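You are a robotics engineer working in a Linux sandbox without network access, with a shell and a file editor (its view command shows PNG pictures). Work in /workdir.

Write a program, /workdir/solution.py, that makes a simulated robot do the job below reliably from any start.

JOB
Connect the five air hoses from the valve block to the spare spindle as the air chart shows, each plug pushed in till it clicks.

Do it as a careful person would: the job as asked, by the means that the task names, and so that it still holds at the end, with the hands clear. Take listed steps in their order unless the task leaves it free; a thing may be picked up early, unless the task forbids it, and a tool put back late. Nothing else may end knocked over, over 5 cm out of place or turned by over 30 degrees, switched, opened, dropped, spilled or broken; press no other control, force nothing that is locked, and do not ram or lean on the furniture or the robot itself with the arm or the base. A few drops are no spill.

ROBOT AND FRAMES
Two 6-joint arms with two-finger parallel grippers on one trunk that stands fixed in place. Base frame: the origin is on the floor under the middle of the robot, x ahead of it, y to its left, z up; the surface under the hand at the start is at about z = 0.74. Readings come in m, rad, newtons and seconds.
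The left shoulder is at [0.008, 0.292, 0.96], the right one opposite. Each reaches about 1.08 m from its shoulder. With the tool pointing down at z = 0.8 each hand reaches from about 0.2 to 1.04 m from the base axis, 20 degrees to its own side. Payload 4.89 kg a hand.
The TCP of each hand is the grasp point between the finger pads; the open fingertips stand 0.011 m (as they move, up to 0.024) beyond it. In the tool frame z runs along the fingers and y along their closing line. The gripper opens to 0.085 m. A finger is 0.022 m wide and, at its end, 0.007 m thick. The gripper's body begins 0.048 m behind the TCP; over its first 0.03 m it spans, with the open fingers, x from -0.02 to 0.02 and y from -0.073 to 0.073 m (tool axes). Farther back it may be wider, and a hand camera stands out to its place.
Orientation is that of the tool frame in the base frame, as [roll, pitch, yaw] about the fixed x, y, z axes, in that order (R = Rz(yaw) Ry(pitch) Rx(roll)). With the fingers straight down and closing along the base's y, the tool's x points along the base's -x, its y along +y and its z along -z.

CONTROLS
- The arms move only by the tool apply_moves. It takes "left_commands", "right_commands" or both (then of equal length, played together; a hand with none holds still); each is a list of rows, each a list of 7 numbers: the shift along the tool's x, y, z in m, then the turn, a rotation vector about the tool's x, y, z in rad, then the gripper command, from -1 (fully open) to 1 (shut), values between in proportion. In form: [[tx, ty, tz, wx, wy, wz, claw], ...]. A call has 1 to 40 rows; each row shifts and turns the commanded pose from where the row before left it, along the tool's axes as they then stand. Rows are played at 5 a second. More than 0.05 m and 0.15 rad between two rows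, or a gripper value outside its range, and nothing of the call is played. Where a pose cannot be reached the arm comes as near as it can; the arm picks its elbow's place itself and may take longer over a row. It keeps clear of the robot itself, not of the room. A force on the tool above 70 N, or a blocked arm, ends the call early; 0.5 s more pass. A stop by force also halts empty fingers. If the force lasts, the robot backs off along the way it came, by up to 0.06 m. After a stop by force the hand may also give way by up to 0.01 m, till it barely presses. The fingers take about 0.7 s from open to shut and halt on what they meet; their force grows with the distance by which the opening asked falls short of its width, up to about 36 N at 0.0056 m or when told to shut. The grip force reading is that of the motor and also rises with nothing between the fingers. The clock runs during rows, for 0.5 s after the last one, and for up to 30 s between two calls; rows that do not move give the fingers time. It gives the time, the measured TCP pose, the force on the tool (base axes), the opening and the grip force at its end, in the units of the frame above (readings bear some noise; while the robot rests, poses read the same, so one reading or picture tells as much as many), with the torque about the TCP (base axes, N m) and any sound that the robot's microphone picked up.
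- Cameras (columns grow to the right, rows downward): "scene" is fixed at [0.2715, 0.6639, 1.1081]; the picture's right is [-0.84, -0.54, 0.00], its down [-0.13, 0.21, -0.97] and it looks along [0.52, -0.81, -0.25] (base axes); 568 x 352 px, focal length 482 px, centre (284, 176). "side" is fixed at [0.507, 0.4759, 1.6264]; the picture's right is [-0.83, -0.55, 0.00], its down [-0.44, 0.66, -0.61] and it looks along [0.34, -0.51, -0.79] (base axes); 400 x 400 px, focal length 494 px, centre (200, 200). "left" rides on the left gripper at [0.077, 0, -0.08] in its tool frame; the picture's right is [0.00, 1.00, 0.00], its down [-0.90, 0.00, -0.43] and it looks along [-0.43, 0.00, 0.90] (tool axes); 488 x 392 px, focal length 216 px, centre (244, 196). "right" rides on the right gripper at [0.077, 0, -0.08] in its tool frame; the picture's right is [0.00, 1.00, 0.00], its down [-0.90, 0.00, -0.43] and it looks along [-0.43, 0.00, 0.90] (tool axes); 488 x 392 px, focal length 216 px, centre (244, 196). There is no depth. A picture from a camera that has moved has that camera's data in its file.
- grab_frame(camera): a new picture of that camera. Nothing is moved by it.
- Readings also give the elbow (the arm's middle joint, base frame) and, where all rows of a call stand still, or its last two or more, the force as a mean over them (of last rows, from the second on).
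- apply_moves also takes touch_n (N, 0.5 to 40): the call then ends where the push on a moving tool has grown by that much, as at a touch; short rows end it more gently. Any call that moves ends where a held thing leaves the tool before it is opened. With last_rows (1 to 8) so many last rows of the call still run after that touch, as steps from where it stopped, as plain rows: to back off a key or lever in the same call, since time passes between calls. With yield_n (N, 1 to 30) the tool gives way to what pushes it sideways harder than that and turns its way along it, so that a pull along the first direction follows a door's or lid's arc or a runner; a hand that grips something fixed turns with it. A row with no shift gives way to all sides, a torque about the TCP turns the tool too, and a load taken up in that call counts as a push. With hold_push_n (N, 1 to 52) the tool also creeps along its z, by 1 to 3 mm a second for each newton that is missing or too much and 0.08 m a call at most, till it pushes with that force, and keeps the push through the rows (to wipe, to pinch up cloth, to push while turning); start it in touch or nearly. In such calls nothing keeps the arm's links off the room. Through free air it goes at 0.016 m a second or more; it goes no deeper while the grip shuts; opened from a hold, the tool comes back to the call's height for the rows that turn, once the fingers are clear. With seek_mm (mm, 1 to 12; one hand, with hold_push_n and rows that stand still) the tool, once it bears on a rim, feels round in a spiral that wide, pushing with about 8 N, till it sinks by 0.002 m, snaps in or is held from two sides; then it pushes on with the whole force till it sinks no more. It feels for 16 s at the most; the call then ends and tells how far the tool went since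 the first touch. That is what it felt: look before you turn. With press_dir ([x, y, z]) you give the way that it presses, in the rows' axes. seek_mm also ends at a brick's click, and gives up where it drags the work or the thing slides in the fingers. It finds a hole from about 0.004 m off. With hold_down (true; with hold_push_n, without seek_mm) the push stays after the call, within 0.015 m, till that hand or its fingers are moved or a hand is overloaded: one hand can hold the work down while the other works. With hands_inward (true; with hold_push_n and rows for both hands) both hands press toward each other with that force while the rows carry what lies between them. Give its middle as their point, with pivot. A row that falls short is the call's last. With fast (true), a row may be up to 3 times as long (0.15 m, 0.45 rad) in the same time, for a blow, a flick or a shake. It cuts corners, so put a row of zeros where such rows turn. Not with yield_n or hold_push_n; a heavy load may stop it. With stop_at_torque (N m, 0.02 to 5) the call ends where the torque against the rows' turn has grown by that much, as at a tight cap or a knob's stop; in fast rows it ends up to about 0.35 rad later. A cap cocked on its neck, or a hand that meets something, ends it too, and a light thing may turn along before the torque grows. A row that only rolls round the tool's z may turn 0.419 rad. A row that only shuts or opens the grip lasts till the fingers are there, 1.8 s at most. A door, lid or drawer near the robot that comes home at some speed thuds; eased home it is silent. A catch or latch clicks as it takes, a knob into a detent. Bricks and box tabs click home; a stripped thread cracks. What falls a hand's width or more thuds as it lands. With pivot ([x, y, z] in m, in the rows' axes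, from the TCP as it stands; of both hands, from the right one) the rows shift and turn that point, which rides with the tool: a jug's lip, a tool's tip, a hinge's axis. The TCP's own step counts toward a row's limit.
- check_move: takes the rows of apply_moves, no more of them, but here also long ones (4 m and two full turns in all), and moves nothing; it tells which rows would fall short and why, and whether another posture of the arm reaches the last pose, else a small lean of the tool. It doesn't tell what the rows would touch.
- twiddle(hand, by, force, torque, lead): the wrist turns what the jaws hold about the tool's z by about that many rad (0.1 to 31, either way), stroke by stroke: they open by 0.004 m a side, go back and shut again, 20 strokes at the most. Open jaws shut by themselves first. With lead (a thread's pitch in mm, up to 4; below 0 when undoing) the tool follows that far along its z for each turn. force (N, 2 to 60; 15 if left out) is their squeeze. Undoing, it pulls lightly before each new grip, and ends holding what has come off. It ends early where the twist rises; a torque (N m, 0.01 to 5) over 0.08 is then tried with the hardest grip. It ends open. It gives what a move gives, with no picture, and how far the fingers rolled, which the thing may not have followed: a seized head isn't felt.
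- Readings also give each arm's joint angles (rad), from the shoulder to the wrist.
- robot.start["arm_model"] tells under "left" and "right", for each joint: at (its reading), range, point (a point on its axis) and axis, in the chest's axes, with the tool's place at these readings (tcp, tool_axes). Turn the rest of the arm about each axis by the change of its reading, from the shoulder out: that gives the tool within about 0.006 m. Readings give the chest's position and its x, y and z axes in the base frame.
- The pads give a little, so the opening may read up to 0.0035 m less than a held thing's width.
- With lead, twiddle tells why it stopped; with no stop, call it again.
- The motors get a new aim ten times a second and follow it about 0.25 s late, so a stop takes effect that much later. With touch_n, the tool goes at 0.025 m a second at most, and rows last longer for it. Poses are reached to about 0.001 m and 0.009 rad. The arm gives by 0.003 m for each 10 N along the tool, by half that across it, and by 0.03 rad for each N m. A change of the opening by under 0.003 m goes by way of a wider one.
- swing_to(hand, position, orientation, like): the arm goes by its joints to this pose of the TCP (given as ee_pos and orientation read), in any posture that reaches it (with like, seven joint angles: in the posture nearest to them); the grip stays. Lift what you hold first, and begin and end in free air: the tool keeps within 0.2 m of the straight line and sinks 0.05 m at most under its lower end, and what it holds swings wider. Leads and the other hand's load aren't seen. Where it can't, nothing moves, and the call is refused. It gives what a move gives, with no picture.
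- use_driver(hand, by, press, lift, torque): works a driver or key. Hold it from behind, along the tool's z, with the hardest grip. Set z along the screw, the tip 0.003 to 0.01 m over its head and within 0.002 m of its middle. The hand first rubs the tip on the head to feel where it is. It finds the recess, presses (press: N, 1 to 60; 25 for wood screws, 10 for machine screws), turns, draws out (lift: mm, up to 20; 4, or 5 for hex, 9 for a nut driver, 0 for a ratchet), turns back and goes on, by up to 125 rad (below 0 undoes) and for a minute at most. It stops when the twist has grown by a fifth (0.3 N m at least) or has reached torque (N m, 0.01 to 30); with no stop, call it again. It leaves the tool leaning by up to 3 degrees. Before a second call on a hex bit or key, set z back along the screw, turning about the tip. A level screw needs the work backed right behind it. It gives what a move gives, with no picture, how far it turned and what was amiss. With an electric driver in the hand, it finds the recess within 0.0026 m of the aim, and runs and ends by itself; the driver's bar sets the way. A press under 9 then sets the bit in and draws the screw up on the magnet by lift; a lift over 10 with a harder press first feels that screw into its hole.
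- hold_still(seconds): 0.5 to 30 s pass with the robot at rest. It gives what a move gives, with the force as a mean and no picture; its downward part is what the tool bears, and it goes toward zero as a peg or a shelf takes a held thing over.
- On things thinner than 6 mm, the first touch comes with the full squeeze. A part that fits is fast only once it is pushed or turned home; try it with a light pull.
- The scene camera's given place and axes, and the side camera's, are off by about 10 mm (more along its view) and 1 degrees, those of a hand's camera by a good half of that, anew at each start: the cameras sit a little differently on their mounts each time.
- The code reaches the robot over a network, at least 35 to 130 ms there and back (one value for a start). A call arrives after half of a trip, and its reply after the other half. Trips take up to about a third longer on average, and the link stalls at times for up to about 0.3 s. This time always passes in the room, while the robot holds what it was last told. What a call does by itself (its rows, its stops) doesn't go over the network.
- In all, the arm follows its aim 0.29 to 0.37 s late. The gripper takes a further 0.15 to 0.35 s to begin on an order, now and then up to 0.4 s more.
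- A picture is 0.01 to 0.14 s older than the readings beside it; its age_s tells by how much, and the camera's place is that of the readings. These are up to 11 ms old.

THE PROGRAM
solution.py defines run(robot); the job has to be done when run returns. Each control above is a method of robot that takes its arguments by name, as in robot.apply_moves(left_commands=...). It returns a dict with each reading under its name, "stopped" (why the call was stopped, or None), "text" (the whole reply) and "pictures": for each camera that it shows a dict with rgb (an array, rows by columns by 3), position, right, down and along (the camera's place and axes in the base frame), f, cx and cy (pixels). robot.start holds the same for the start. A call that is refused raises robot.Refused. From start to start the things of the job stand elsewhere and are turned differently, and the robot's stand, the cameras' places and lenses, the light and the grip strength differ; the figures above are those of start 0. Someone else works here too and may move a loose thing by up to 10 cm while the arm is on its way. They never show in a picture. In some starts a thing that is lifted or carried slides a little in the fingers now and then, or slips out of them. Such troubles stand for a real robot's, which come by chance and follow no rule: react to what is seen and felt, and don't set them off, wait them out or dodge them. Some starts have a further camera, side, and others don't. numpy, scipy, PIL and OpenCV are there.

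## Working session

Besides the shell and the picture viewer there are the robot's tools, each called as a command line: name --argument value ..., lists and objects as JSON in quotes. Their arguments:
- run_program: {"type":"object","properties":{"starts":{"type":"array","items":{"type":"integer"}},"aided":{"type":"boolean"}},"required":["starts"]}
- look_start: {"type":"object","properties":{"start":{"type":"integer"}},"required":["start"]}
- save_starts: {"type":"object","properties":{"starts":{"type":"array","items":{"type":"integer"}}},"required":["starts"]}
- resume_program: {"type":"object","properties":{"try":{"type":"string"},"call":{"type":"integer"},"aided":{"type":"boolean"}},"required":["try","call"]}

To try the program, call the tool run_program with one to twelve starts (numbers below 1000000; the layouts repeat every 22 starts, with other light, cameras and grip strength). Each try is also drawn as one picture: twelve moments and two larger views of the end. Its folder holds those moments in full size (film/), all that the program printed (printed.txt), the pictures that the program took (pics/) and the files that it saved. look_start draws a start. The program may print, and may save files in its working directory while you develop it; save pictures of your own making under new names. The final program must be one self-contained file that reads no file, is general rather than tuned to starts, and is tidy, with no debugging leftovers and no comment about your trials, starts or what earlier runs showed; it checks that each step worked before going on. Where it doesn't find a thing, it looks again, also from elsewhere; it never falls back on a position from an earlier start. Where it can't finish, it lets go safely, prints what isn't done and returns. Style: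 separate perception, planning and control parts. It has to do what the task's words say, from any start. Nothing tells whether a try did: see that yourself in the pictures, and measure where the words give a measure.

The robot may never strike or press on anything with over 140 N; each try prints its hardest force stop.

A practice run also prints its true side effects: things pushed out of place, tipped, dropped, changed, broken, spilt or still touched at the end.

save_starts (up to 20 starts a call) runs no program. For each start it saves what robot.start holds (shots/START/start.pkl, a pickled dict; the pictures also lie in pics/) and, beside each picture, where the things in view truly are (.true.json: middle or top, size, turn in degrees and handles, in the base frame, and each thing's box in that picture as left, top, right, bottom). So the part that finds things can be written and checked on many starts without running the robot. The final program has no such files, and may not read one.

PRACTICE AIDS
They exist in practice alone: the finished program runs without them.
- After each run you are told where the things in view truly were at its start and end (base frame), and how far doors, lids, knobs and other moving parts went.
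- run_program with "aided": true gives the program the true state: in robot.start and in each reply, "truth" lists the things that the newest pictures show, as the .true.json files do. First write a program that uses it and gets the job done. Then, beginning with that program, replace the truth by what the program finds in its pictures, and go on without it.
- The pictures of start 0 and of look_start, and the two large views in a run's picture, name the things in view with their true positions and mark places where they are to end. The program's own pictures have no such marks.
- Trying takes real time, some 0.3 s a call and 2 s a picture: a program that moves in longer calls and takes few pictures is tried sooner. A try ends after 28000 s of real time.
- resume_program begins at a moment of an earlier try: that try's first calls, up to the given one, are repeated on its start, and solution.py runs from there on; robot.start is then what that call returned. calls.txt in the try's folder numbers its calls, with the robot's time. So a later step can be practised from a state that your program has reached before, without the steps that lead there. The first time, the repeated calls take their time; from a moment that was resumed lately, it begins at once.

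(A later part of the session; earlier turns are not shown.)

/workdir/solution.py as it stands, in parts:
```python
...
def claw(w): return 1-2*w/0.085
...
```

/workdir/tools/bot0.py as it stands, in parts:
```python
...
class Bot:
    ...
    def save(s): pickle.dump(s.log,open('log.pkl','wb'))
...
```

View /workdir/v/a.png

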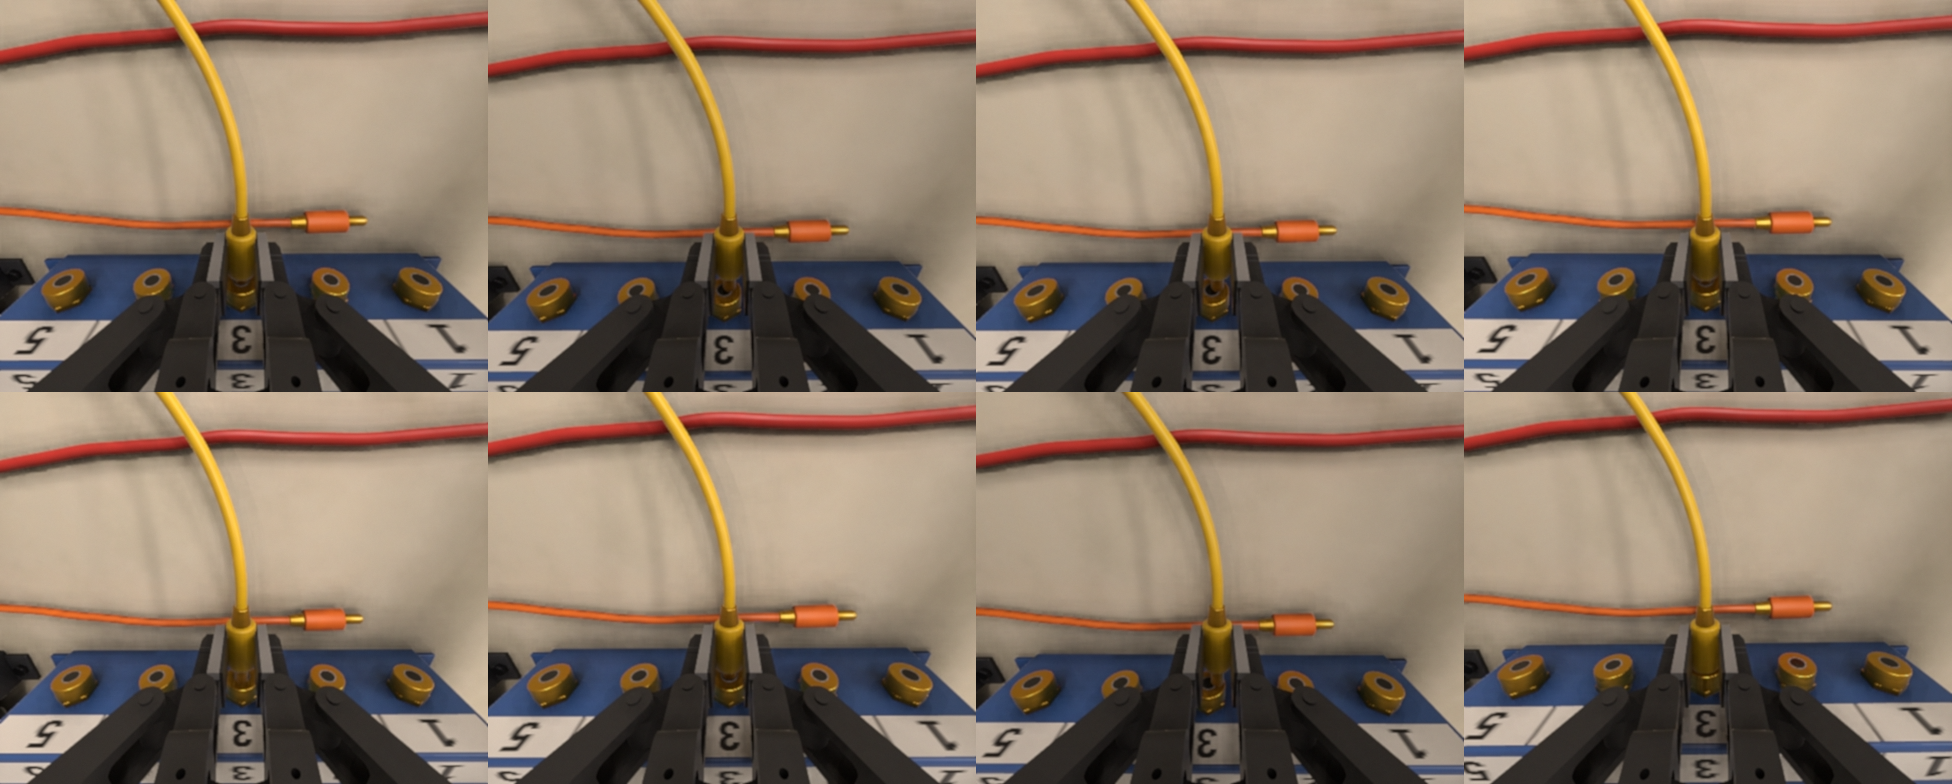

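```bash
cd /workdir; cat > tools/an3.py <<'E'
import pickle,json,numpy as np,cv2
np.set_printoptions(precision=2,suppress=True,linewidth=160)
from collections import defaultdict
S=defaultdict(list); T=[]
nom={'red':0,'orange':18,'yellow':42,'green':150,'blue':218}
for s in range(42):
    d=pickle.load(open(f'shots/{s}/start.pkl','rb'))
    for h in ['left','right']:
        p=d['pictures'][h]; im=p['rgb'].astype(np.float32); C=np.c_[p['right'],p['down'],p['along']]
        def pr(X):
            q=(np.array(X)-p['position'])@C; return np.c_[244+216.4*q[:,0]/q[:,2],196+216.4*q[:,1]/q[:,2]]
        g=np.array([[x,y,.74] for x in np.arange(.63,.75,.005) for y in np.arange(-.5,.3,.005)])
        uv=pr(g).astype(int); ok=(uv[:,0]>0)&(uv[:,0]<488)&(uv[:,1]>0)&(uv[:,1]<225)
        if ok.sum()<100: continue
        tb=np.median(im[uv[ok,1],uv[ok,0]],0); T.append(tb)
        n=im/tb
        a=n[...,0]-(n[...,1]+n[...,2])/2; b=(n[...,1]-n[...,2])*.866
        hue=np.degrees(np.arctan2(b,a)); sat=np.hypot(a,b)/(n.max(2)+.1)
        for th in json.load(open(f'shots/{s}/pics/000_{h}.true.json'))['things']:
            if 'plug' not in th['name']: continue
            u,v=pr([th['centre']])[0].astype(int)
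            if not(10<u<478 and 10<v<225): continue
            sl=(slice(v-7,v+8),slice(u-9,u+10))
            w=cv2.blur(sat,(7,5))[sl]; i,j=np.unravel_index(w.argmax(),w.shape); i+=v-7;j+=u-9
            k=(slice(i-1,i+2),slice(j-2,j+3))
            S[th['name'].split()[0]].append([(np.median((hue[k]-nom[th['name'].split()[0]]+180)%360)-180)+nom[th['name'].split()[0]],np.median(sat[k]),np.median(n.max(2)[k]),*np.median(n[k].reshape(-1,3),0)])
for c,v in S.items(): print(c,len(v)); print(np.percentile(v,[0,5,50,95,100],axis=0).T)
T=np.array(T); print(np.percentile(T,[0,5,50,95,100],axis=0)); print(np.percentile(T/T[:,1:2],[0,5,50,95,100],axis=0))
E
python3 tools/an3.py
```

```text
blue 84
[[222.63 222.91 224.02 225.44 225.92]
 [  0.48   0.52   0.57   0.61   0.63]
 [  0.97   1.1    1.24   1.43   1.63]
 [  0.28   0.29   0.39   0.49   0.71]
 [  0.49   0.55   0.63   0.72   0.94]
 [  0.97   1.1    1.24   1.43   1.63]]
red 41
[[-3.51 -3.11 -1.06  6.32 26.24]
 [ 0.4   0.47  0.56  0.61  0.61]
 [ 0.78  0.89  1.01  1.17  1.28]
 [ 0.78  0.89  1.01  1.17  1.28]
 [ 0.32  0.32  0.38  0.54  0.77]
 [ 0.27  0.32  0.38  0.57  0.63]]
green 95
[[ 44.8   49.32 142.23 145.21 147.6 ]
 [  0.35   0.37   0.44   0.48   0.54]
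 [  0.63   0.72   0.84   1.01   1.37]
 [  0.29   0.3    0.38   0.96   1.37]
 [  0.59   0.71   0.83   1.01   1.21]
 [  0.28   0.35   0.53   0.68   0.88]]
orange 59
[[15.18 16.44 19.07 21.34 41.45]
 [ 0.44  0.48  0.56  0.62  0.63]
 [ 0.78  1.04  1.22  1.39  1.57]
 [ 0.78  1.04  1.22  1.39  1.57]
 [ 0.51  0.57  0.66  0.8   0.91]
 [ 0.22  0.28  0.37  0.54  0.62]]
yellow 22
[[44.35 46.68 48.   49.15 49.3 ]
 [ 0.5   0.52  0.55  0.66  0.68]
 [ 1.07  1.1   1.26  1.45  1.48]
 [ 1.07  1.1   1.26  1.45  1.48]
 [ 0.87  0.93  1.08  1.23  1.29]
 [ 0.24  0.29  0.4   0.52  0.57]]
[[109.  103.   85. ]
 [114.  107.   97.1]
 [135.  128.  115. ]
 [170.8 166.3 142.8]
 [184.  175.  160. ]]
[[0.98 1.   0.82]
 [1.01 1.   0.83]
 [1.05 1.   0.88]
 [1.12 1.   0.94]
 [1.14 1.   0.95]]
```

```bash
cd /workdir; cat > tools/an4.py <<'E'
import pickle,numpy as np,cv2
from scipy.spatial.transform import Rotation as Rot
from PIL import Image
L=pickle.load(open('runs/004_start3/log.pkl','rb'))
T0=np.array([0.077,0,-0.08]); a=0.4429
C0=np.c_[[0,1,0],[-np.cos(a),0,-np.sin(a)],[-np.sin(a),0,np.cos(a)]]
M={'left':np.array([0.0014,-0.0045,-0.0005,-0.002,0.0008,0.0044]),'right':np.array([0.0006,-0.0039,-0.0006,-0.0116,-0.0065,-0.0138])}
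def rect(p,o,ex,ey,w,h):
    t,R=p['pose']; c=t+R@T0; C=R@C0; x=M[p['hand']]; c=c+C@x[:3]; C=C@Rot.from_rotvec(x[3:]).as_matrix()
    K=np.array([[216.4,0,243.5],[0,216.4,195.5],[0,0,1]])
    H=K@C.T@np.c_[ex,ey,np.array(o)-c]
    return cv2.warpPerspective(p['rgb'],H,(w,h),flags=cv2.INTER_CUBIC|cv2.WARP_INVERSE_MAP)
r=0.0005
def grid(im):
    im=im.copy(); im[::20,::4]=[0,255,0]; im[::4,::20]=[0,255,0]; return im
for d in np.arange(0.886,0.899,0.001):
    A=[rect(L[k],[d,-0.12,0.822],[0,-r,0],[0,0,-r],280,50).mean(2) for k in (11,12,13,15)]
    print(round(d,3),np.round(np.corrcoef([x.ravel() for x in A])[np.triu_indices(4,1)],2))
rows=[np.hstack([rect(L[k],[d,y,0.86],[0,-r,0],[0,0,-r],640,260) for d in (0.8753,0.893)]) for k,y in ((3,0.245),(6,0.245),(12,-0.095),(15,-0.095))]
Image.fromarray(grid(np.vstack(rows))).resize((1920,1560)).save('v/a.png')
# height of valve coils / top label
for z in np.arange(0.815,0.83,0.001):
    A=[rect(L[k],[0.895,-0.12,z],[0,-r,0],[r,0,0],280,40).mean(2) for k in (10,11,13,15)]
    print(round(z,3),np.round(np.corrcoef([x.ravel() for x in A])[np.triu_indices(4,1)],2))
E
python3 tools/an4.py
```

```text
0.886 [ 0.08  0.55  0.4   0.04 -0.09  0.71]
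0.887 [ 0.17  0.65  0.56  0.12 -0.11  0.77]
0.888 [0.32 0.74 0.75 0.34 0.08 0.81]
0.889 [0.51 0.77 0.88 0.61 0.45 0.83]
0.89 [0.65 0.72 0.87 0.68 0.61 0.84]
0.891 [0.63 0.63 0.72 0.49 0.37 0.84]
0.892 [0.5  0.53 0.55 0.29 0.11 0.81]
0.893 [0.37 0.44 0.42 0.19 0.04 0.79]
0.894 [0.3  0.38 0.34 0.17 0.07 0.75]
0.895 [0.26 0.33 0.29 0.12 0.02 0.7 ]
0.896 [ 0.22  0.29  0.24  0.02 -0.15  0.65]
0.897 [ 0.15  0.26  0.21 -0.08 -0.31  0.62]
0.898 [ 0.06  0.25  0.2  -0.2  -0.35  0.58]
0.899 [-0.02  0.25  0.17 -0.28 -0.3   0.55]
0.815 [0.06 0.31 0.55 0.17 0.06 0.56]
0.816 [0.2  0.27 0.51 0.21 0.17 0.59]
0.817 [0.2  0.26 0.51 0.18 0.14 0.63]
0.818 [0.18 0.3  0.53 0.18 0.14 0.67]
0.819 [0.35 0.38 0.58 0.27 0.31 0.64]
0.82 [0.71 0.54 0.72 0.45 0.61 0.61]
0.821 [0.91 0.66 0.79 0.61 0.7  0.66]
0.822 [0.74 0.59 0.75 0.52 0.45 0.64]
0.823 [0.5  0.47 0.68 0.41 0.28 0.59]
0.824 [0.44 0.44 0.66 0.4  0.29 0.58]
0.825 [0.41 0.47 0.68 0.41 0.28 0.58]
0.826 [0.31 0.48 0.74 0.39 0.22 0.54]
0.827 [0.24 0.45 0.78 0.36 0.17 0.49]
0.828 [0.2  0.41 0.81 0.25 0.13 0.45]
0.829 [ 0.07  0.38  0.83  0.04 -0.01  0.42]
0.83 [ 0.02  0.32  0.86 -0.08 -0.04  0.4 ]
```

View /workdir/v/a.png

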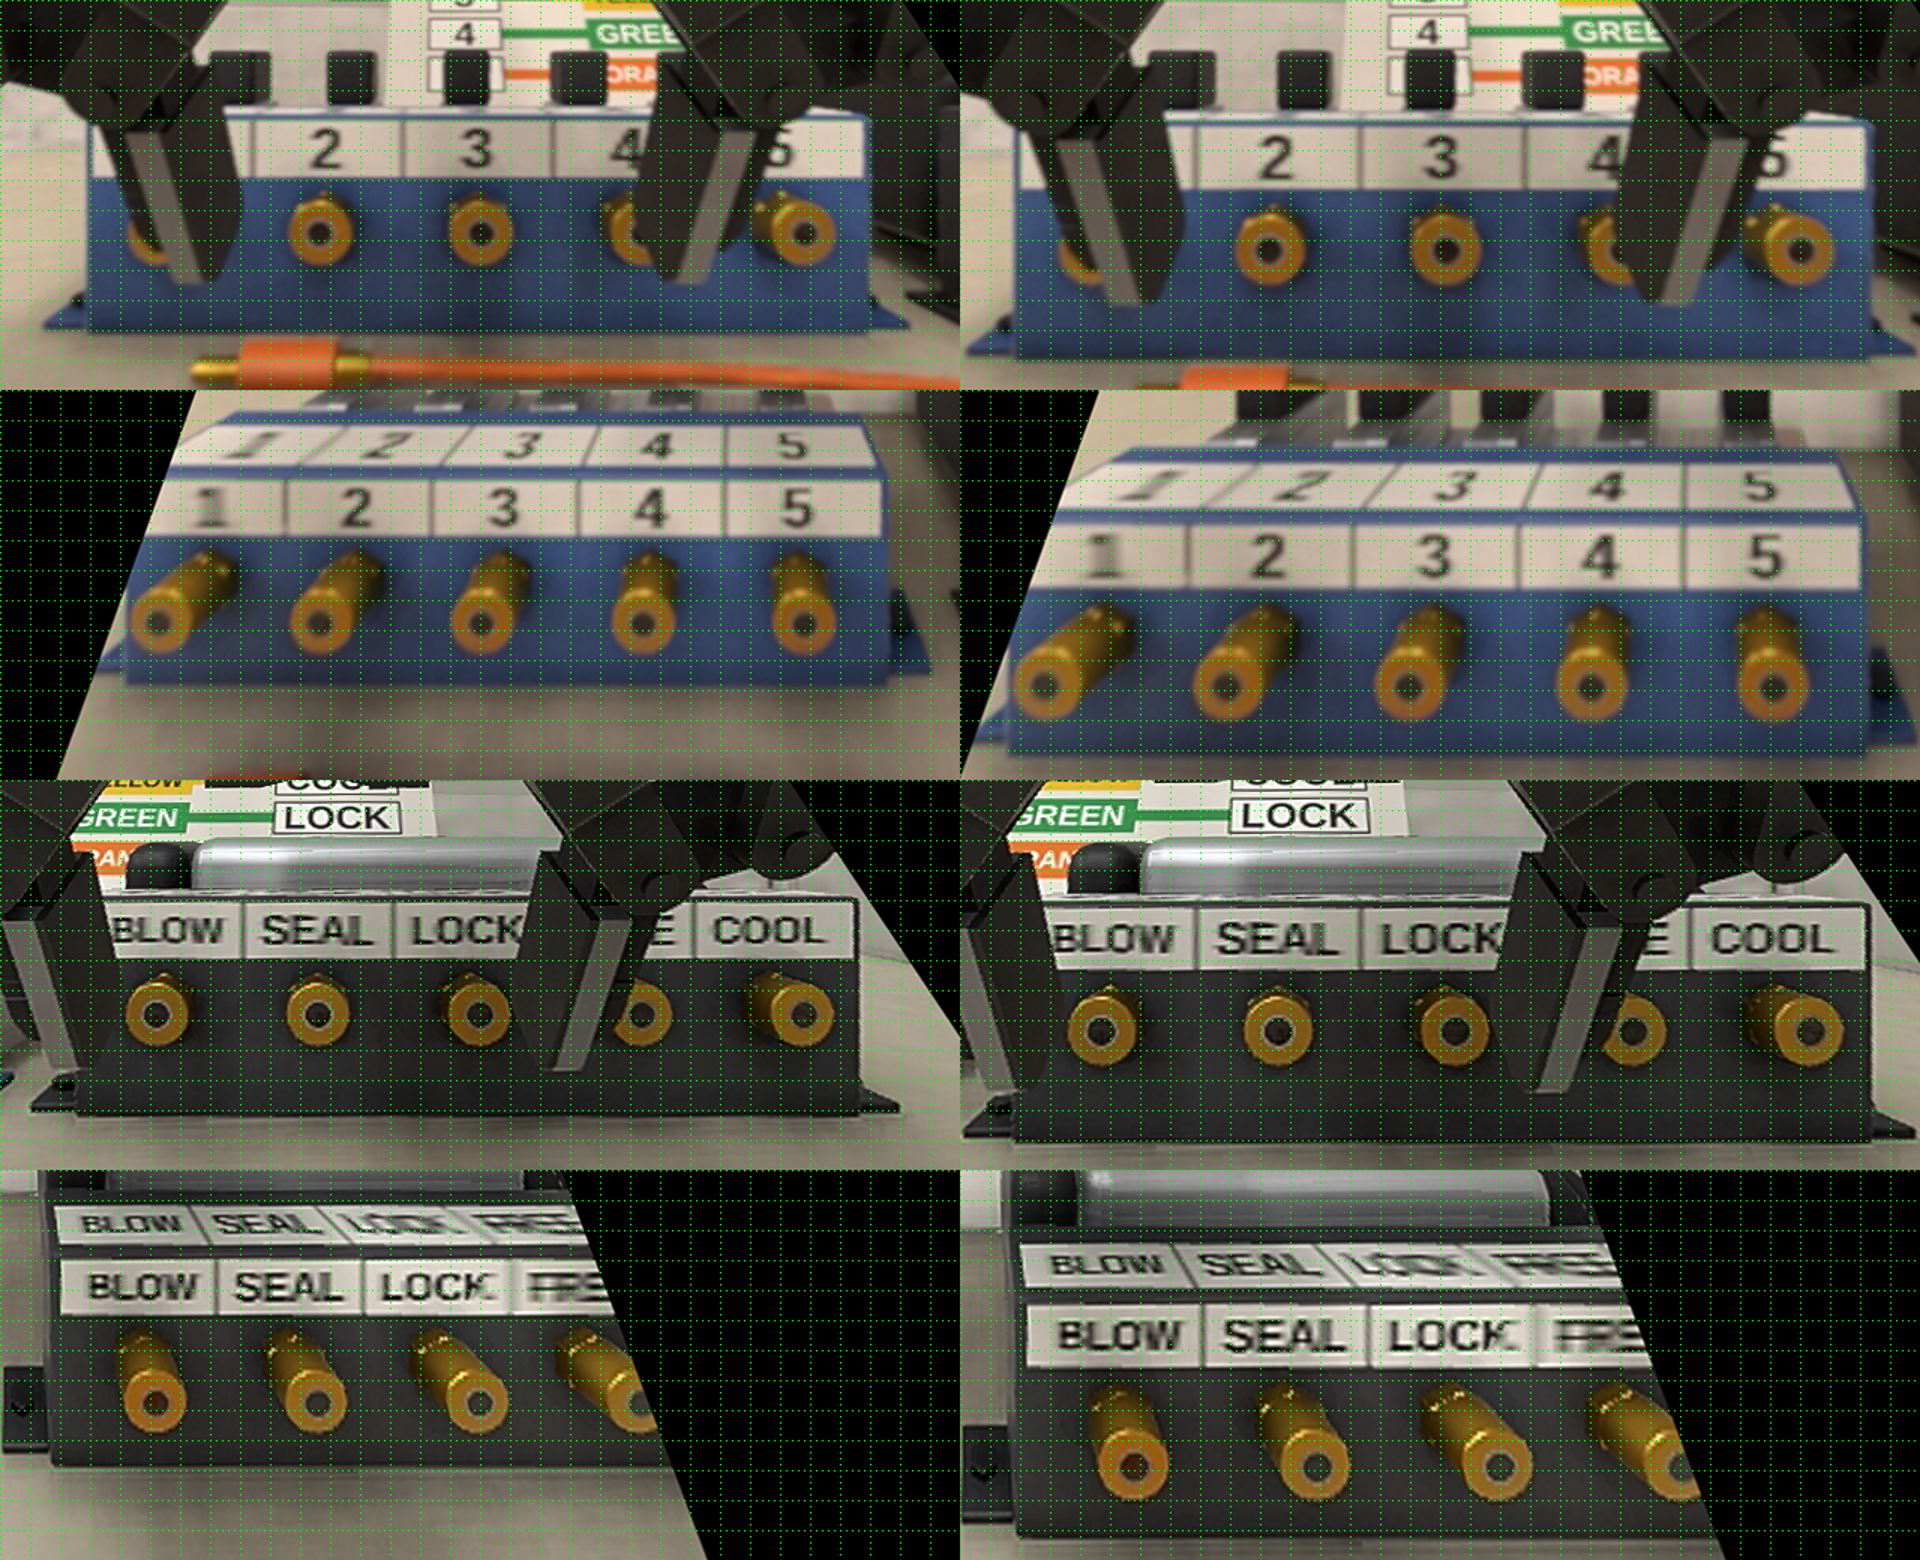

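```bash
cd /workdir; mkdir -p src; cat > src/a_base.py <<'E'
"""Connect five air hoses from the valve block to the spare spindle as the air chart shows.

The hand cameras find both rows of ports (which also calibrates their mounts) and read the chart.
Then one plug at a time is found, freed if it is hemmed in, gripped by its sleeve, pushed into its
port till it clicks, and tried with a light pull.
"""
from dataclasses import dataclass, field

import cv2
import numpy as np
from scipy import ndimage
from scipy.optimize import least_squares, linear_sum_assignment
from scipy.spatial.transform import Rotation

# Sizes of the parts, in metres.
TABLE_Z = 0.74
PORT_PITCH, PORT_HEIGHT, PORT_LENGTH = 0.054, 0.042, 0.0145
PORT_RADIUS, BORE_RADIUS = 0.0105, 0.0046
BLOCK_HALF_WIDTH, BLOCK_HEIGHT, BLOCK_DEPTH, FLANGE = 0.14, 0.081, 0.12, 0.022
LABEL_HEIGHT = 0.0675
SLEEVE_RADIUS, SLEEVE_HALF = 0.008, 0.013
STEM_RADIUS, STEM_END = 0.0037, 0.0285
FERRULE_RADIUS, FERRULE_END = 0.005, -0.0245
HOSE_RADIUS, HOSE_LENGTH = 0.003, 0.59
MAX_OPENING, FINGER_HALF_WIDTH, FINGER_THICKNESS = 0.085, 0.011, 0.0075

# Hues in degrees, once a picture is balanced so that the table is grey. Brass counts as yellow.
HUES = {"red": -1.0, "orange": 19.0, "yellow": 47.0, "green": 143.0, "blue": 224.0}
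SIDE = {"left": 1.0, "right": -1.0}
UP = np.array([0.0, 0.0, 1.0])


class Failure(Exception):
    """A step that could not be done."""


# ======================================================================================
# Geometry
# ======================================================================================

def turn(axis, angle):
    return Rotation.from_euler(axis, angle).as_matrix()


def wrap(angle):
    return (angle + np.pi) % (2 * np.pi) - np.pi


def tool_axes(heading=0.0, pitch=0.0, roll=0.0, spin=0.0):
    """Fingers down and camera facing `heading`; `pitch` swings the fingers ahead, `roll` to the left."""
    return turn("z", heading) @ turn("x", roll) @ turn("y", -pitch) @ turn("z", spin) @ np.diag([-1.0, 1.0, -1.0])


@dataclass
class Pose:
    p: np.ndarray
    R: np.ndarray

    @staticmethod
    def level(position, heading):
        return Pose(np.array(position, float), turn("z", heading))

    @property
    def heading(self):
        return np.arctan2(self.R[1, 0], self.R[0, 0])

    def __matmul__(self, other):
        return Pose(self.p + self.R @ other.p, self.R @ other.R)

    def inverse(self):
        return Pose(-self.R.T @ self.p, self.R.T)

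    def at(self, points):
        """Points given in this frame, in the parent frame."""
        return self.p + np.asarray(points, float) @ self.R.T

    def local(self, points):
        """Points given in the parent frame, in this frame."""
        return (np.asarray(points, float) - self.p) @ self.R

    def shifted(self, shift):
        return Pose(self.p + shift, self.R)


@dataclass
class Block:
    """A row of five ports. Its frame lies in the middle port's mouth, x pointing into it."""
    frame: Pose

    def port(self, index):
        """Ports count from the left, seen from the front."""
        return Pose(self.frame.at([0, (2 - index) * PORT_PITCH, 0]), self.frame.R)

    @property
    def mouths(self):
        return np.array([self.port(i).p for i in range(5)])

    @property
    def table_z(self):
        return self.frame.p[2] - PORT_HEIGHT

    @property
    def corners(self):
        return self.frame.at([[x, y, z - PORT_HEIGHT] for x in (PORT_LENGTH, BLOCK_DEPTH)
                              for y in (-BLOCK_HALF_WIDTH, BLOCK_HALF_WIDTH) for z in (0, BLOCK_HEIGHT)])

    def distance(self, points):
        """How far points lie from the block, its flanges and its ports."""
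        q = self.frame.local(points) + [0, 0, PORT_HEIGHT]

        def box(x0, half_width, z0, z1):
            outside = np.maximum([x0, -half_width, z0] - q, q - [BLOCK_DEPTH, half_width, z1])
            return np.linalg.norm(np.maximum(outside, 0), axis=-1) + np.minimum(outside.max(axis=-1), 0)

        return np.min([box(PORT_LENGTH, BLOCK_HALF_WIDTH, -1, BLOCK_HEIGHT),
                       box(PORT_LENGTH, BLOCK_HALF_WIDTH + FLANGE, -1, 0.008),
                       box(0.04, BLOCK_HALF_WIDTH + FLANGE, -1, 0.105),
                       box(0, 2 * PORT_PITCH + PORT_RADIUS, PORT_HEIGHT - PORT_RADIUS, PORT_HEIGHT + PORT_RADIUS)],
                      axis=0)


E
cat > src/b_percep.py <<'E'
# ======================================================================================
# Perception: cameras and colours
# ======================================================================================

class Camera:
    """What is known of a hand camera: its mount on the tool and the colour it gives the table."""

    def __init__(self, picture, tool):
        axes = np.column_stack([picture["right"], picture["down"], picture["along"]])
        self.nominal = tool.inverse() @ Pose(np.array(picture["position"]), Rotation.from_matrix(axes).as_matrix())
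        self.error = np.zeros(6)
        self.table_colour = None
        self.K = np.array([[picture["f"], 0, picture["cx"] - 0.5], [0, picture["f"], picture["cy"] - 0.5], [0, 0, 1]])

    @property
    def mount(self):
        return self.nominal @ Pose(self.error[:3], Rotation.from_rotvec(self.error[3:]).as_matrix())

    def tool_to_see(self, point, axes, distance, above_axis):
        """The tool pose that shows `point` that many radians above the middle of the picture."""
        sight = axes @ self.mount.R @ [0, -np.sin(above_axis), np.cos(above_axis)]
        return Pose(point - distance * sight - axes @ self.mount.p, axes)


class View:
    """A picture of a hand camera with the tool pose at which it was taken."""

    def __init__(self, rgb, tool, camera):
        self.rgb, self.tool, self.camera = np.asarray(rgb, np.float32)[..., :3], tool, camera

    @property
    def eye(self):
        return self.tool @ self.camera.mount

    @property
    def balanced(self):
        return self.rgb / self.camera.table_colour

    def project(self, points):
        q = self.eye.local(points) @ self.camera.K.T
        return q[..., :2] / np.maximum(q[..., 2:], 1e-3)

    def unwarp(self, image, origin, column_step, row_step, size):
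        """The image laid onto a plane in the room; `size` is (columns, rows)."""
        eye = self.eye
        H = self.camera.K @ eye.R.T @ np.column_stack([column_step, row_step, origin - eye.p])
        return cv2.warpPerspective(image, H, size, flags=cv2.INTER_LINEAR | cv2.WARP_INVERSE_MAP)

    def above_fingers(self):
        """The part of the picture that the gripper never hides."""
        mask = np.zeros(self.rgb.shape[:2], np.float32)
        mask[:int(self.camera.K[1, 2] + 0.1 * self.camera.K[1, 1])] = 1
        return mask


def ramp(values, low, high):
    return np.clip((values - low) / (high - low), 0, 1)


def table_colour(view, frame, half_size):
    """The median colour of a patch of the table."""
    steps = np.linspace(-1, 1, 40)
    patch = frame.at([[half_size[0] * a, half_size[1] * b, 0] for a in steps for b in steps])
    u, v = np.round(view.project(patch)).astype(int).T
    inside = (u >= 0) & (u < view.rgb.shape[1]) & (v >= 0) & (v < view.above_fingers()[:, 0].sum())
    return np.median(view.rgb[v[inside], u[inside]], axis=0) if inside.sum() > 100 else None


def colour_maps(balanced):
    """For each hose colour, how much each pixel is of it, from 0 to 1."""
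    r, g, b = np.moveaxis(cv2.GaussianBlur(balanced, (0, 0), 0.6), 2, 0)
    across, along = 0.866 * (g - b), r - (g + b) / 2
    hue = np.degrees(np.arctan2(across, along))
    saturation = np.hypot(across, along) / (np.maximum(np.maximum(r, g), b) + 0.1)
    gaps = {name: np.abs((hue - value + 180) % 360 - 180) for name, value in HUES.items()}
    maps = {}
    for name, gap in gaps.items():
        rival = np.min([other for key, other in gaps.items() if key != name], axis=0)
        faint = {"blue": 0.27, "green": 0.14}.get(name, 0.18)
        maps[name] = (ramp(rival - gap, -4, 4) * ramp(gap, 40, 28) * ramp(saturation, faint, faint + 0.2)
                      ).astype(np.float32)
    return maps


# ======================================================================================
# Perception: the ports
# ======================================================================================

def find_blocks(views):
    """Rough poses of the blue and the black row of brass ports, with how clearly each was seen."""
    step, origin, size = 0.002, np.array([0.5, -0.8, TABLE_Z + PORT_HEIGHT]), (800, 320)
    found = {"valve": (0.0, None), "spindle": (0.0, None)}
    for view in views:
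        maps, usable = colour_maps(view.balanced), view.above_fingers()
        dark = ramp(view.balanced.max(axis=2), 0.7, 0.5) * (1 - maps["blue"])
        layers = np.dstack([maps["yellow"] + maps["orange"], maps["blue"], dark]) * usable[..., None]
        flat = view.unwarp(layers.astype(np.float32), origin, [0, step, 0], [step, 0, 0], size)
        flat = cv2.GaussianBlur(flat, (0, 0), 0.005 / step)
        for heading in np.radians(np.arange(-30, 31, 1.5)):
            def along_row(layer, place):
                shift = place * PORT_PITCH / step * np.array([np.cos(heading), -np.sin(heading)])
                return cv2.warpAffine(flat[..., layer], np.column_stack([np.eye(2), -shift]), size)

            rings = np.array([along_row(0, place) for place in range(-2, 3)])
            gaps = np.arange(-1.5, 2)
            brass = (rings.mean(axis=0) + rings.min(axis=0)) / 2 - np.mean([along_row(0, g) for g in gaps], axis=0)
            for name, layer in (("valve", 1), ("spindle", 2)):
                score = brass * np.mean([along_row(layer, g) for g in gaps], axis=0)
                row, column = np.unravel_index(score.argmax(), score.shape)
                if score[row, column] > found[name][0]:
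                    position = origin + step * np.array([row, column, 0]) - [0.006, 0, 0]
                    found[name] = (score[row, column], Block(Pose.level(position, heading)))
    return found


def find_bore(view, port, search):
    """The pixel of a port's dark bore, looked for within `search` of where it should be."""
    step = 0.0004
    half, margin = int(0.8 * PORT_RADIUS / step), int(search / step)
    radius = step * np.hypot(*np.mgrid[-half:half + 1, -half:half + 1])
    ring = ramp(radius, BORE_RADIUS - 0.001, BORE_RADIUS + 0.001) - 1
    ring = (ring - ring[radius < half * step].mean()) * (radius < half * step)
    r, g, b = np.moveaxis(view.balanced, 2, 0)
    reach = half + margin
    patch = view.unwarp(((r + g) / 2 - b).astype(np.float32), port.at([0, -reach * step, -reach * step]),
                        port.R[:, 1] * step, port.R[:, 2] * step, (2 * reach + 1,) * 2)
    if patch.std() < 0.03:
        return None
    score = np.nan_to_num(cv2.matchTemplate(patch, ring.astype(np.float32), cv2.TM_CCOEFF_NORMED,
                                            mask=(radius < half * step).astype(np.float32)), posinf=0, neginf=0)
    strength = cv2.matchTemplate(patch, ring.astype(np.float32), cv2.TM_CCORR) / (ring ** 2).sum()
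    score[strength < 0.12] = 0
    row, column = np.unravel_index(score.argmax(), score.shape)
    if score[row, column] < 0.85 or not (0 < row < 2 * margin and 0 < column < 2 * margin):
        return None
    row, column = peak(score, row, column)
    return view.project(port.at([0, (column - margin) * step, (row - margin) * step]))


def peak(score, row, column):
    """A maximum's place between the pixels."""
    def offset(before, here, after):
        return np.clip(0.5 * (before - after) / min(before - 2 * here + after, -1e-9), -0.5, 0.5)

    return (row + offset(*score[row - 1:row + 2, column]), column + offset(*score[row, column - 1:column + 2]))


def calibrate(views, block):
    """Fit a block's pose and the mount of the camera to the bores seen in its views.

    Returns the block and whether the fit can be trusted.
    """
    camera = views[0].camera
    for search in (0.022, 0.008, 0.003):
        sightings = [(view, index, find_bore(view, block.port(index), search)) for view in views for index in range(5)]
        sightings = [sighting for sighting in sightings if sighting[2] is not None]
        if len(sightings) < 8:
            return block, False

        def misfit(x):
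            camera.error = x[:6]
            mouths = Block(Pose.level(x[6:9], x[9])).mouths
            pixels = np.ravel([view.project(mouths[index]) - pixel for view, index, pixel in sightings])
            return np.r_[pixels / 0.15, x[:3] / 0.005, x[3:6] / 0.012]

        fit = least_squares(misfit, np.r_[camera.error, block.frame.p, block.frame.heading],
                            loss="soft_l1", x_scale=1e-3)
        errors = 0.15 * np.linalg.norm(misfit(fit.x)[:-6].reshape(-1, 2), axis=1)
        block = Block(Pose.level(fit.x[6:9], fit.x[9]))
    good = [sighting for sighting, error in zip(sightings, errors) if error < 0.7]
    trusted = len({index for _, index, _ in good}) == 5 and len({id(view) for view, _, _ in good}) >= 4
    print("calib", len(sightings), len(good), np.median(errors).round(3), fit.x.round(4), (np.sqrt(np.diag(np.linalg.inv(fit.jac.T @ fit.jac)))*1e3).round(2))  # DEBUG
    return block, trusted and len(good) >= 14


E
cat > src/d_control.py <<'E'
# ======================================================================================
# Control
# ======================================================================================

class Arms:
    """Moves the two hands and takes their pictures."""

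    def __init__(self, robot):
        self.robot, self.state = robot, robot.start
        self.claw = {hand: 1 - 2 * min(self.opening(hand) / MAX_OPENING, 1.0) for hand in SIDE}
        self.cameras = {hand: Camera(robot.start["pictures"][hand], self.pose(hand)) for hand in SIDE}

    def pose(self, hand):
        return Pose(np.array(self.state[hand + "_ee_pos"]),
                    Rotation.from_euler("xyz", self.state[hand + "_orientation"]).as_matrix())

    def opening(self, hand):
        return self.state[hand + "_width"]

    def force(self, hand):
        return np.array(self.state[hand + "_wrist_force"])

    def heard_click(self):
        sounds = [line for line in self.state["text"].splitlines() if line.startswith("heard")]
        return any("snap" in line or "click" in line for line in sounds)

    def look(self, hand):
        picture = self.robot.grab_frame(camera=hand)["pictures"][hand]
        return View(picture["rgb"], self.pose(hand), self.cameras[hand])

    def set_opening(self, hand, width):
        """The fingers go to this opening with the next move."""
        self.claw[hand] = float(np.clip(1 - 2 * width / MAX_OPENING, -1, 1))

    def grip(self, hand, width):
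        self.set_opening(hand, width)
        self.rest(hand, 1)

    def rest(self, hand, rows, **options):
        return self._play({hand: [[0.0] * 6] * rows}, options)

    def move(self, hand, *path, **options):
        """Go through the poses on straight lines; False if the move was stopped."""
        return self.move_both({hand: path}, **options)

    def move_both(self, paths, step=0.045, settle=0, **options):
        rows = {hand: self._rows(self.pose(hand), path, step) for hand, path in paths.items()}
        count = max(len(steps) for steps in rows.values()) + settle
        rows = {hand: steps + [[0.0] * 6] * (count - len(steps)) for hand, steps in rows.items()}
        return all(self._play({hand: steps[first:first + 40] for hand, steps in rows.items()}, options)
                   for first in range(0, count, 40))

    @staticmethod
    def _rows(pose, path, step):
        rows = []
        for goal in path:
            shift, rotation = goal.p - pose.p, Rotation.from_matrix(pose.R.T @ goal.R).as_rotvec()
            count = int(max(np.linalg.norm(shift) / step, np.linalg.norm(rotation) / 0.14)) + 1
            for i in range(count):
                axes = pose.R @ Rotation.from_rotvec(rotation * i / count).as_matrix()
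                rows.append((np.r_[axes.T @ shift, rotation] / count).tolist())
            pose = goal
        return rows

    def _play(self, rows, options):
        commands = {hand + "_commands": [row + [self.claw[hand]] for row in steps] for hand, steps in rows.items()}
        self.state = self.robot.apply_moves(**commands, **options)
        return not self.state["stopped"]


E
cat > src/z_debug.py <<'E'


# ---- DEBUG TAIL
import pickle as _pickle, time as _time
np.set_printoptions(precision=4, suppress=True, linewidth=170)
class _Log:
    def __init__(s, robot):
        s.r = robot; s.start = robot.start; s.Refused = robot.Refused; s.calls = []
    def __getattr__(s, name):
        def call(**k):
            rep = getattr(s.r, name)(**k)
            s.calls.append((name, k, rep)); s.last = rep
            if name == 'apply_moves':
                txt = [l[:60] for l in rep['text'].split('\n') if not l.startswith(('left_', 'right_', 'chest', 'time_s', 'left joints', 'right joints'))]
                for h in ('left', 'right'):
                    if h + '_commands' in k:
                        print(f"   #{len(s.calls)} t={rep['time_s']} {h[0]} n={len(k[h+'_commands'])}", rep[h + '_ee_pos'], 'w', rep[h + '_width'], 'F', rep[h + '_wrist_force'], {a: b for a, b in k.items() if 'commands' not in a} or '', txt or '')
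            else:
                print(f"   #{len(s.calls)} {name} {k if name == 'grab_frame' else ''}")
            return rep
        return call
_run = run
def run(robot):
    L = _Log(robot)
    try:
        _run(L)
    finally:
        _pickle.dump({'start': robot.start, 'calls': L.calls}, open('log.pkl', 'wb'))
        print('cpu', _time.process_time())
E
cat > src/e_collect.py <<'E'
def overview_pose(hand):
    return Pose(np.array([0.76, 0.22 * SIDE[hand] - 0.04, 1.0]), tool_axes(pitch=0.3))
PORT_VIEWS = [dict(pitch=0.85), dict(pitch=0.55, spin=0.8), dict(pitch=0.4, roll=0.35), dict(pitch=0.4, roll=-0.35), dict(pitch=0.55, spin=-0.8)]
def run(robot):
    arms = Arms(robot)
    for h in SIDE: arms.set_opening(h, 0.085)
    arms.move_both({h: [overview_pose(h)] for h in SIDE})
    views = {h: arms.look(h) for h in SIDE}
    for h, v in views.items():
        v.camera.table_colour = table_colour(v, Pose.level([0.76, v.eye.p[1], TABLE_Z], 0), (0.1, 0.2))
    found = find_blocks(views.values())
    print({k: (round(float(s), 3), b.frame.p, b.frame.heading) for k, (s, b) in found.items()})
    blocks = {'left': found['valve'][1], 'right': found['spindle'][1]}
    pv = {h: [] for h in SIDE}
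    for lean in PORT_VIEWS:
        arms.move_both({h: [arms.cameras[h].tool_to_see(b.frame.p, tool_axes(b.frame.heading, **lean), 0.2, 0.2)] for h, b in blocks.items()}, settle=1)
        for h in SIDE: pv[h].append(arms.look(h))
    for h in SIDE:
        blocks[h], ok = calibrate(pv[h], blocks[h]); print('BLOCK', h, ok, blocks[h].frame.p, blocks[h].frame.heading)
    mid = (blocks['left'].frame.p + blocks['right'].frame.p) / 2
    arms.move_both({'left': [Pose(np.array([0.7, 0.33, 1.0]), tool_axes())], 'right': [Pose(mid + [0.05, 0, 0.25], tool_axes(pitch=0.95))]})
    arms.look('right'); arms.look('left')
    arms.move_both({'left': [Pose(blocks['left'].frame.p + [-0.1, 0.15, 0.2], tool_axes())], 'right': [Pose(blocks['right'].frame.p + [-0.1, -0.12, 0.2], tool_axes())]})
    arms.look('right'); arms.look('left')
E
cat src/a_base.py src/b_percep.py src/d_control.py src/e_collect.py src/z_debug.py > solution.py
cat > tools/t1.py <<'E'
import sys; sys.path.insert(0,'.')
from solution import *
import pickle,time
L=pickle.load(open('runs/004_start3/log.pkl','rb')); st=pickle.load(open('runs/../shots/3/start.pkl','rb'))
class R: start=st
a=Arms(R)
V=[View(p['rgb'],Pose(*p['pose']),a.cameras[p['hand']]) for p in L]
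for v in (V[0],V[9]): v.camera.table_colour=table_colour(v,Pose.level([0.74,v.eye.p[1],TABLE_Z],0),(0.1,0.2)); print(v.camera.table_colour)
for v in V: v.above_fingers=lambda: np.ones((392,488),np.float32)
t=time.time(); f=find_blocks([V[0],V[9]]); print({k:(s,b.frame.p,b.frame.heading) for k,(s,b) in f.items()},time.time()-t)
print(calibrate(V[1:8],f['valve'][1]),time.time()-t); print(calibrate(V[10:17],f['spindle'][1]))
E
python3 tools/t1.py
```

```text
[159. 142. 121.]
[165. 154. 137.]
{'valve': (np.float32(0.8171865), array([0.882, 0.082, 0.782]), np.float64(0.0)), 'spindle': (np.float32(0.660866), array([ 0.872, -0.252,  0.782]), np.float64(-0.07853981633974483))} 4.444552421569824
calib 15 15 0.122 [ 0.0009 -0.0047  0.0001 -0.005   0.004   0.0039  0.8755  0.0846  0.7821 -0.0018] [0.3  0.39 0.14 1.56 1.11 0.45 0.1  0.15 0.23 0.96]
(Block(frame=Pose(p=array([0.8755, 0.0846, 0.7821]), R=array([[ 1.    ,  0.0018,  0.    ],
       [-0.0018,  1.    , -0.    ],
       [-0.    ,  0.    ,  1.    ]]))), True) 5.477892637252808
calib 27 27 0.123 [ 0.0007 -0.0043 -0.0014 -0.011  -0.0049 -0.0139  0.8755 -0.2549  0.7819 -0.0006] [0.16 0.15 0.12 0.67 0.69 0.38 0.07 0.07 0.17 0.7 ]
(Block(frame=Pose(p=array([ 0.8755, -0.2549,  0.7819]), R=array([[ 1.    ,  0.0006,  0.    ],
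       [-0.0006,  1.    , -0.    ],
       [-0.    ,  0.    ,  1.    ]]))), True)
```

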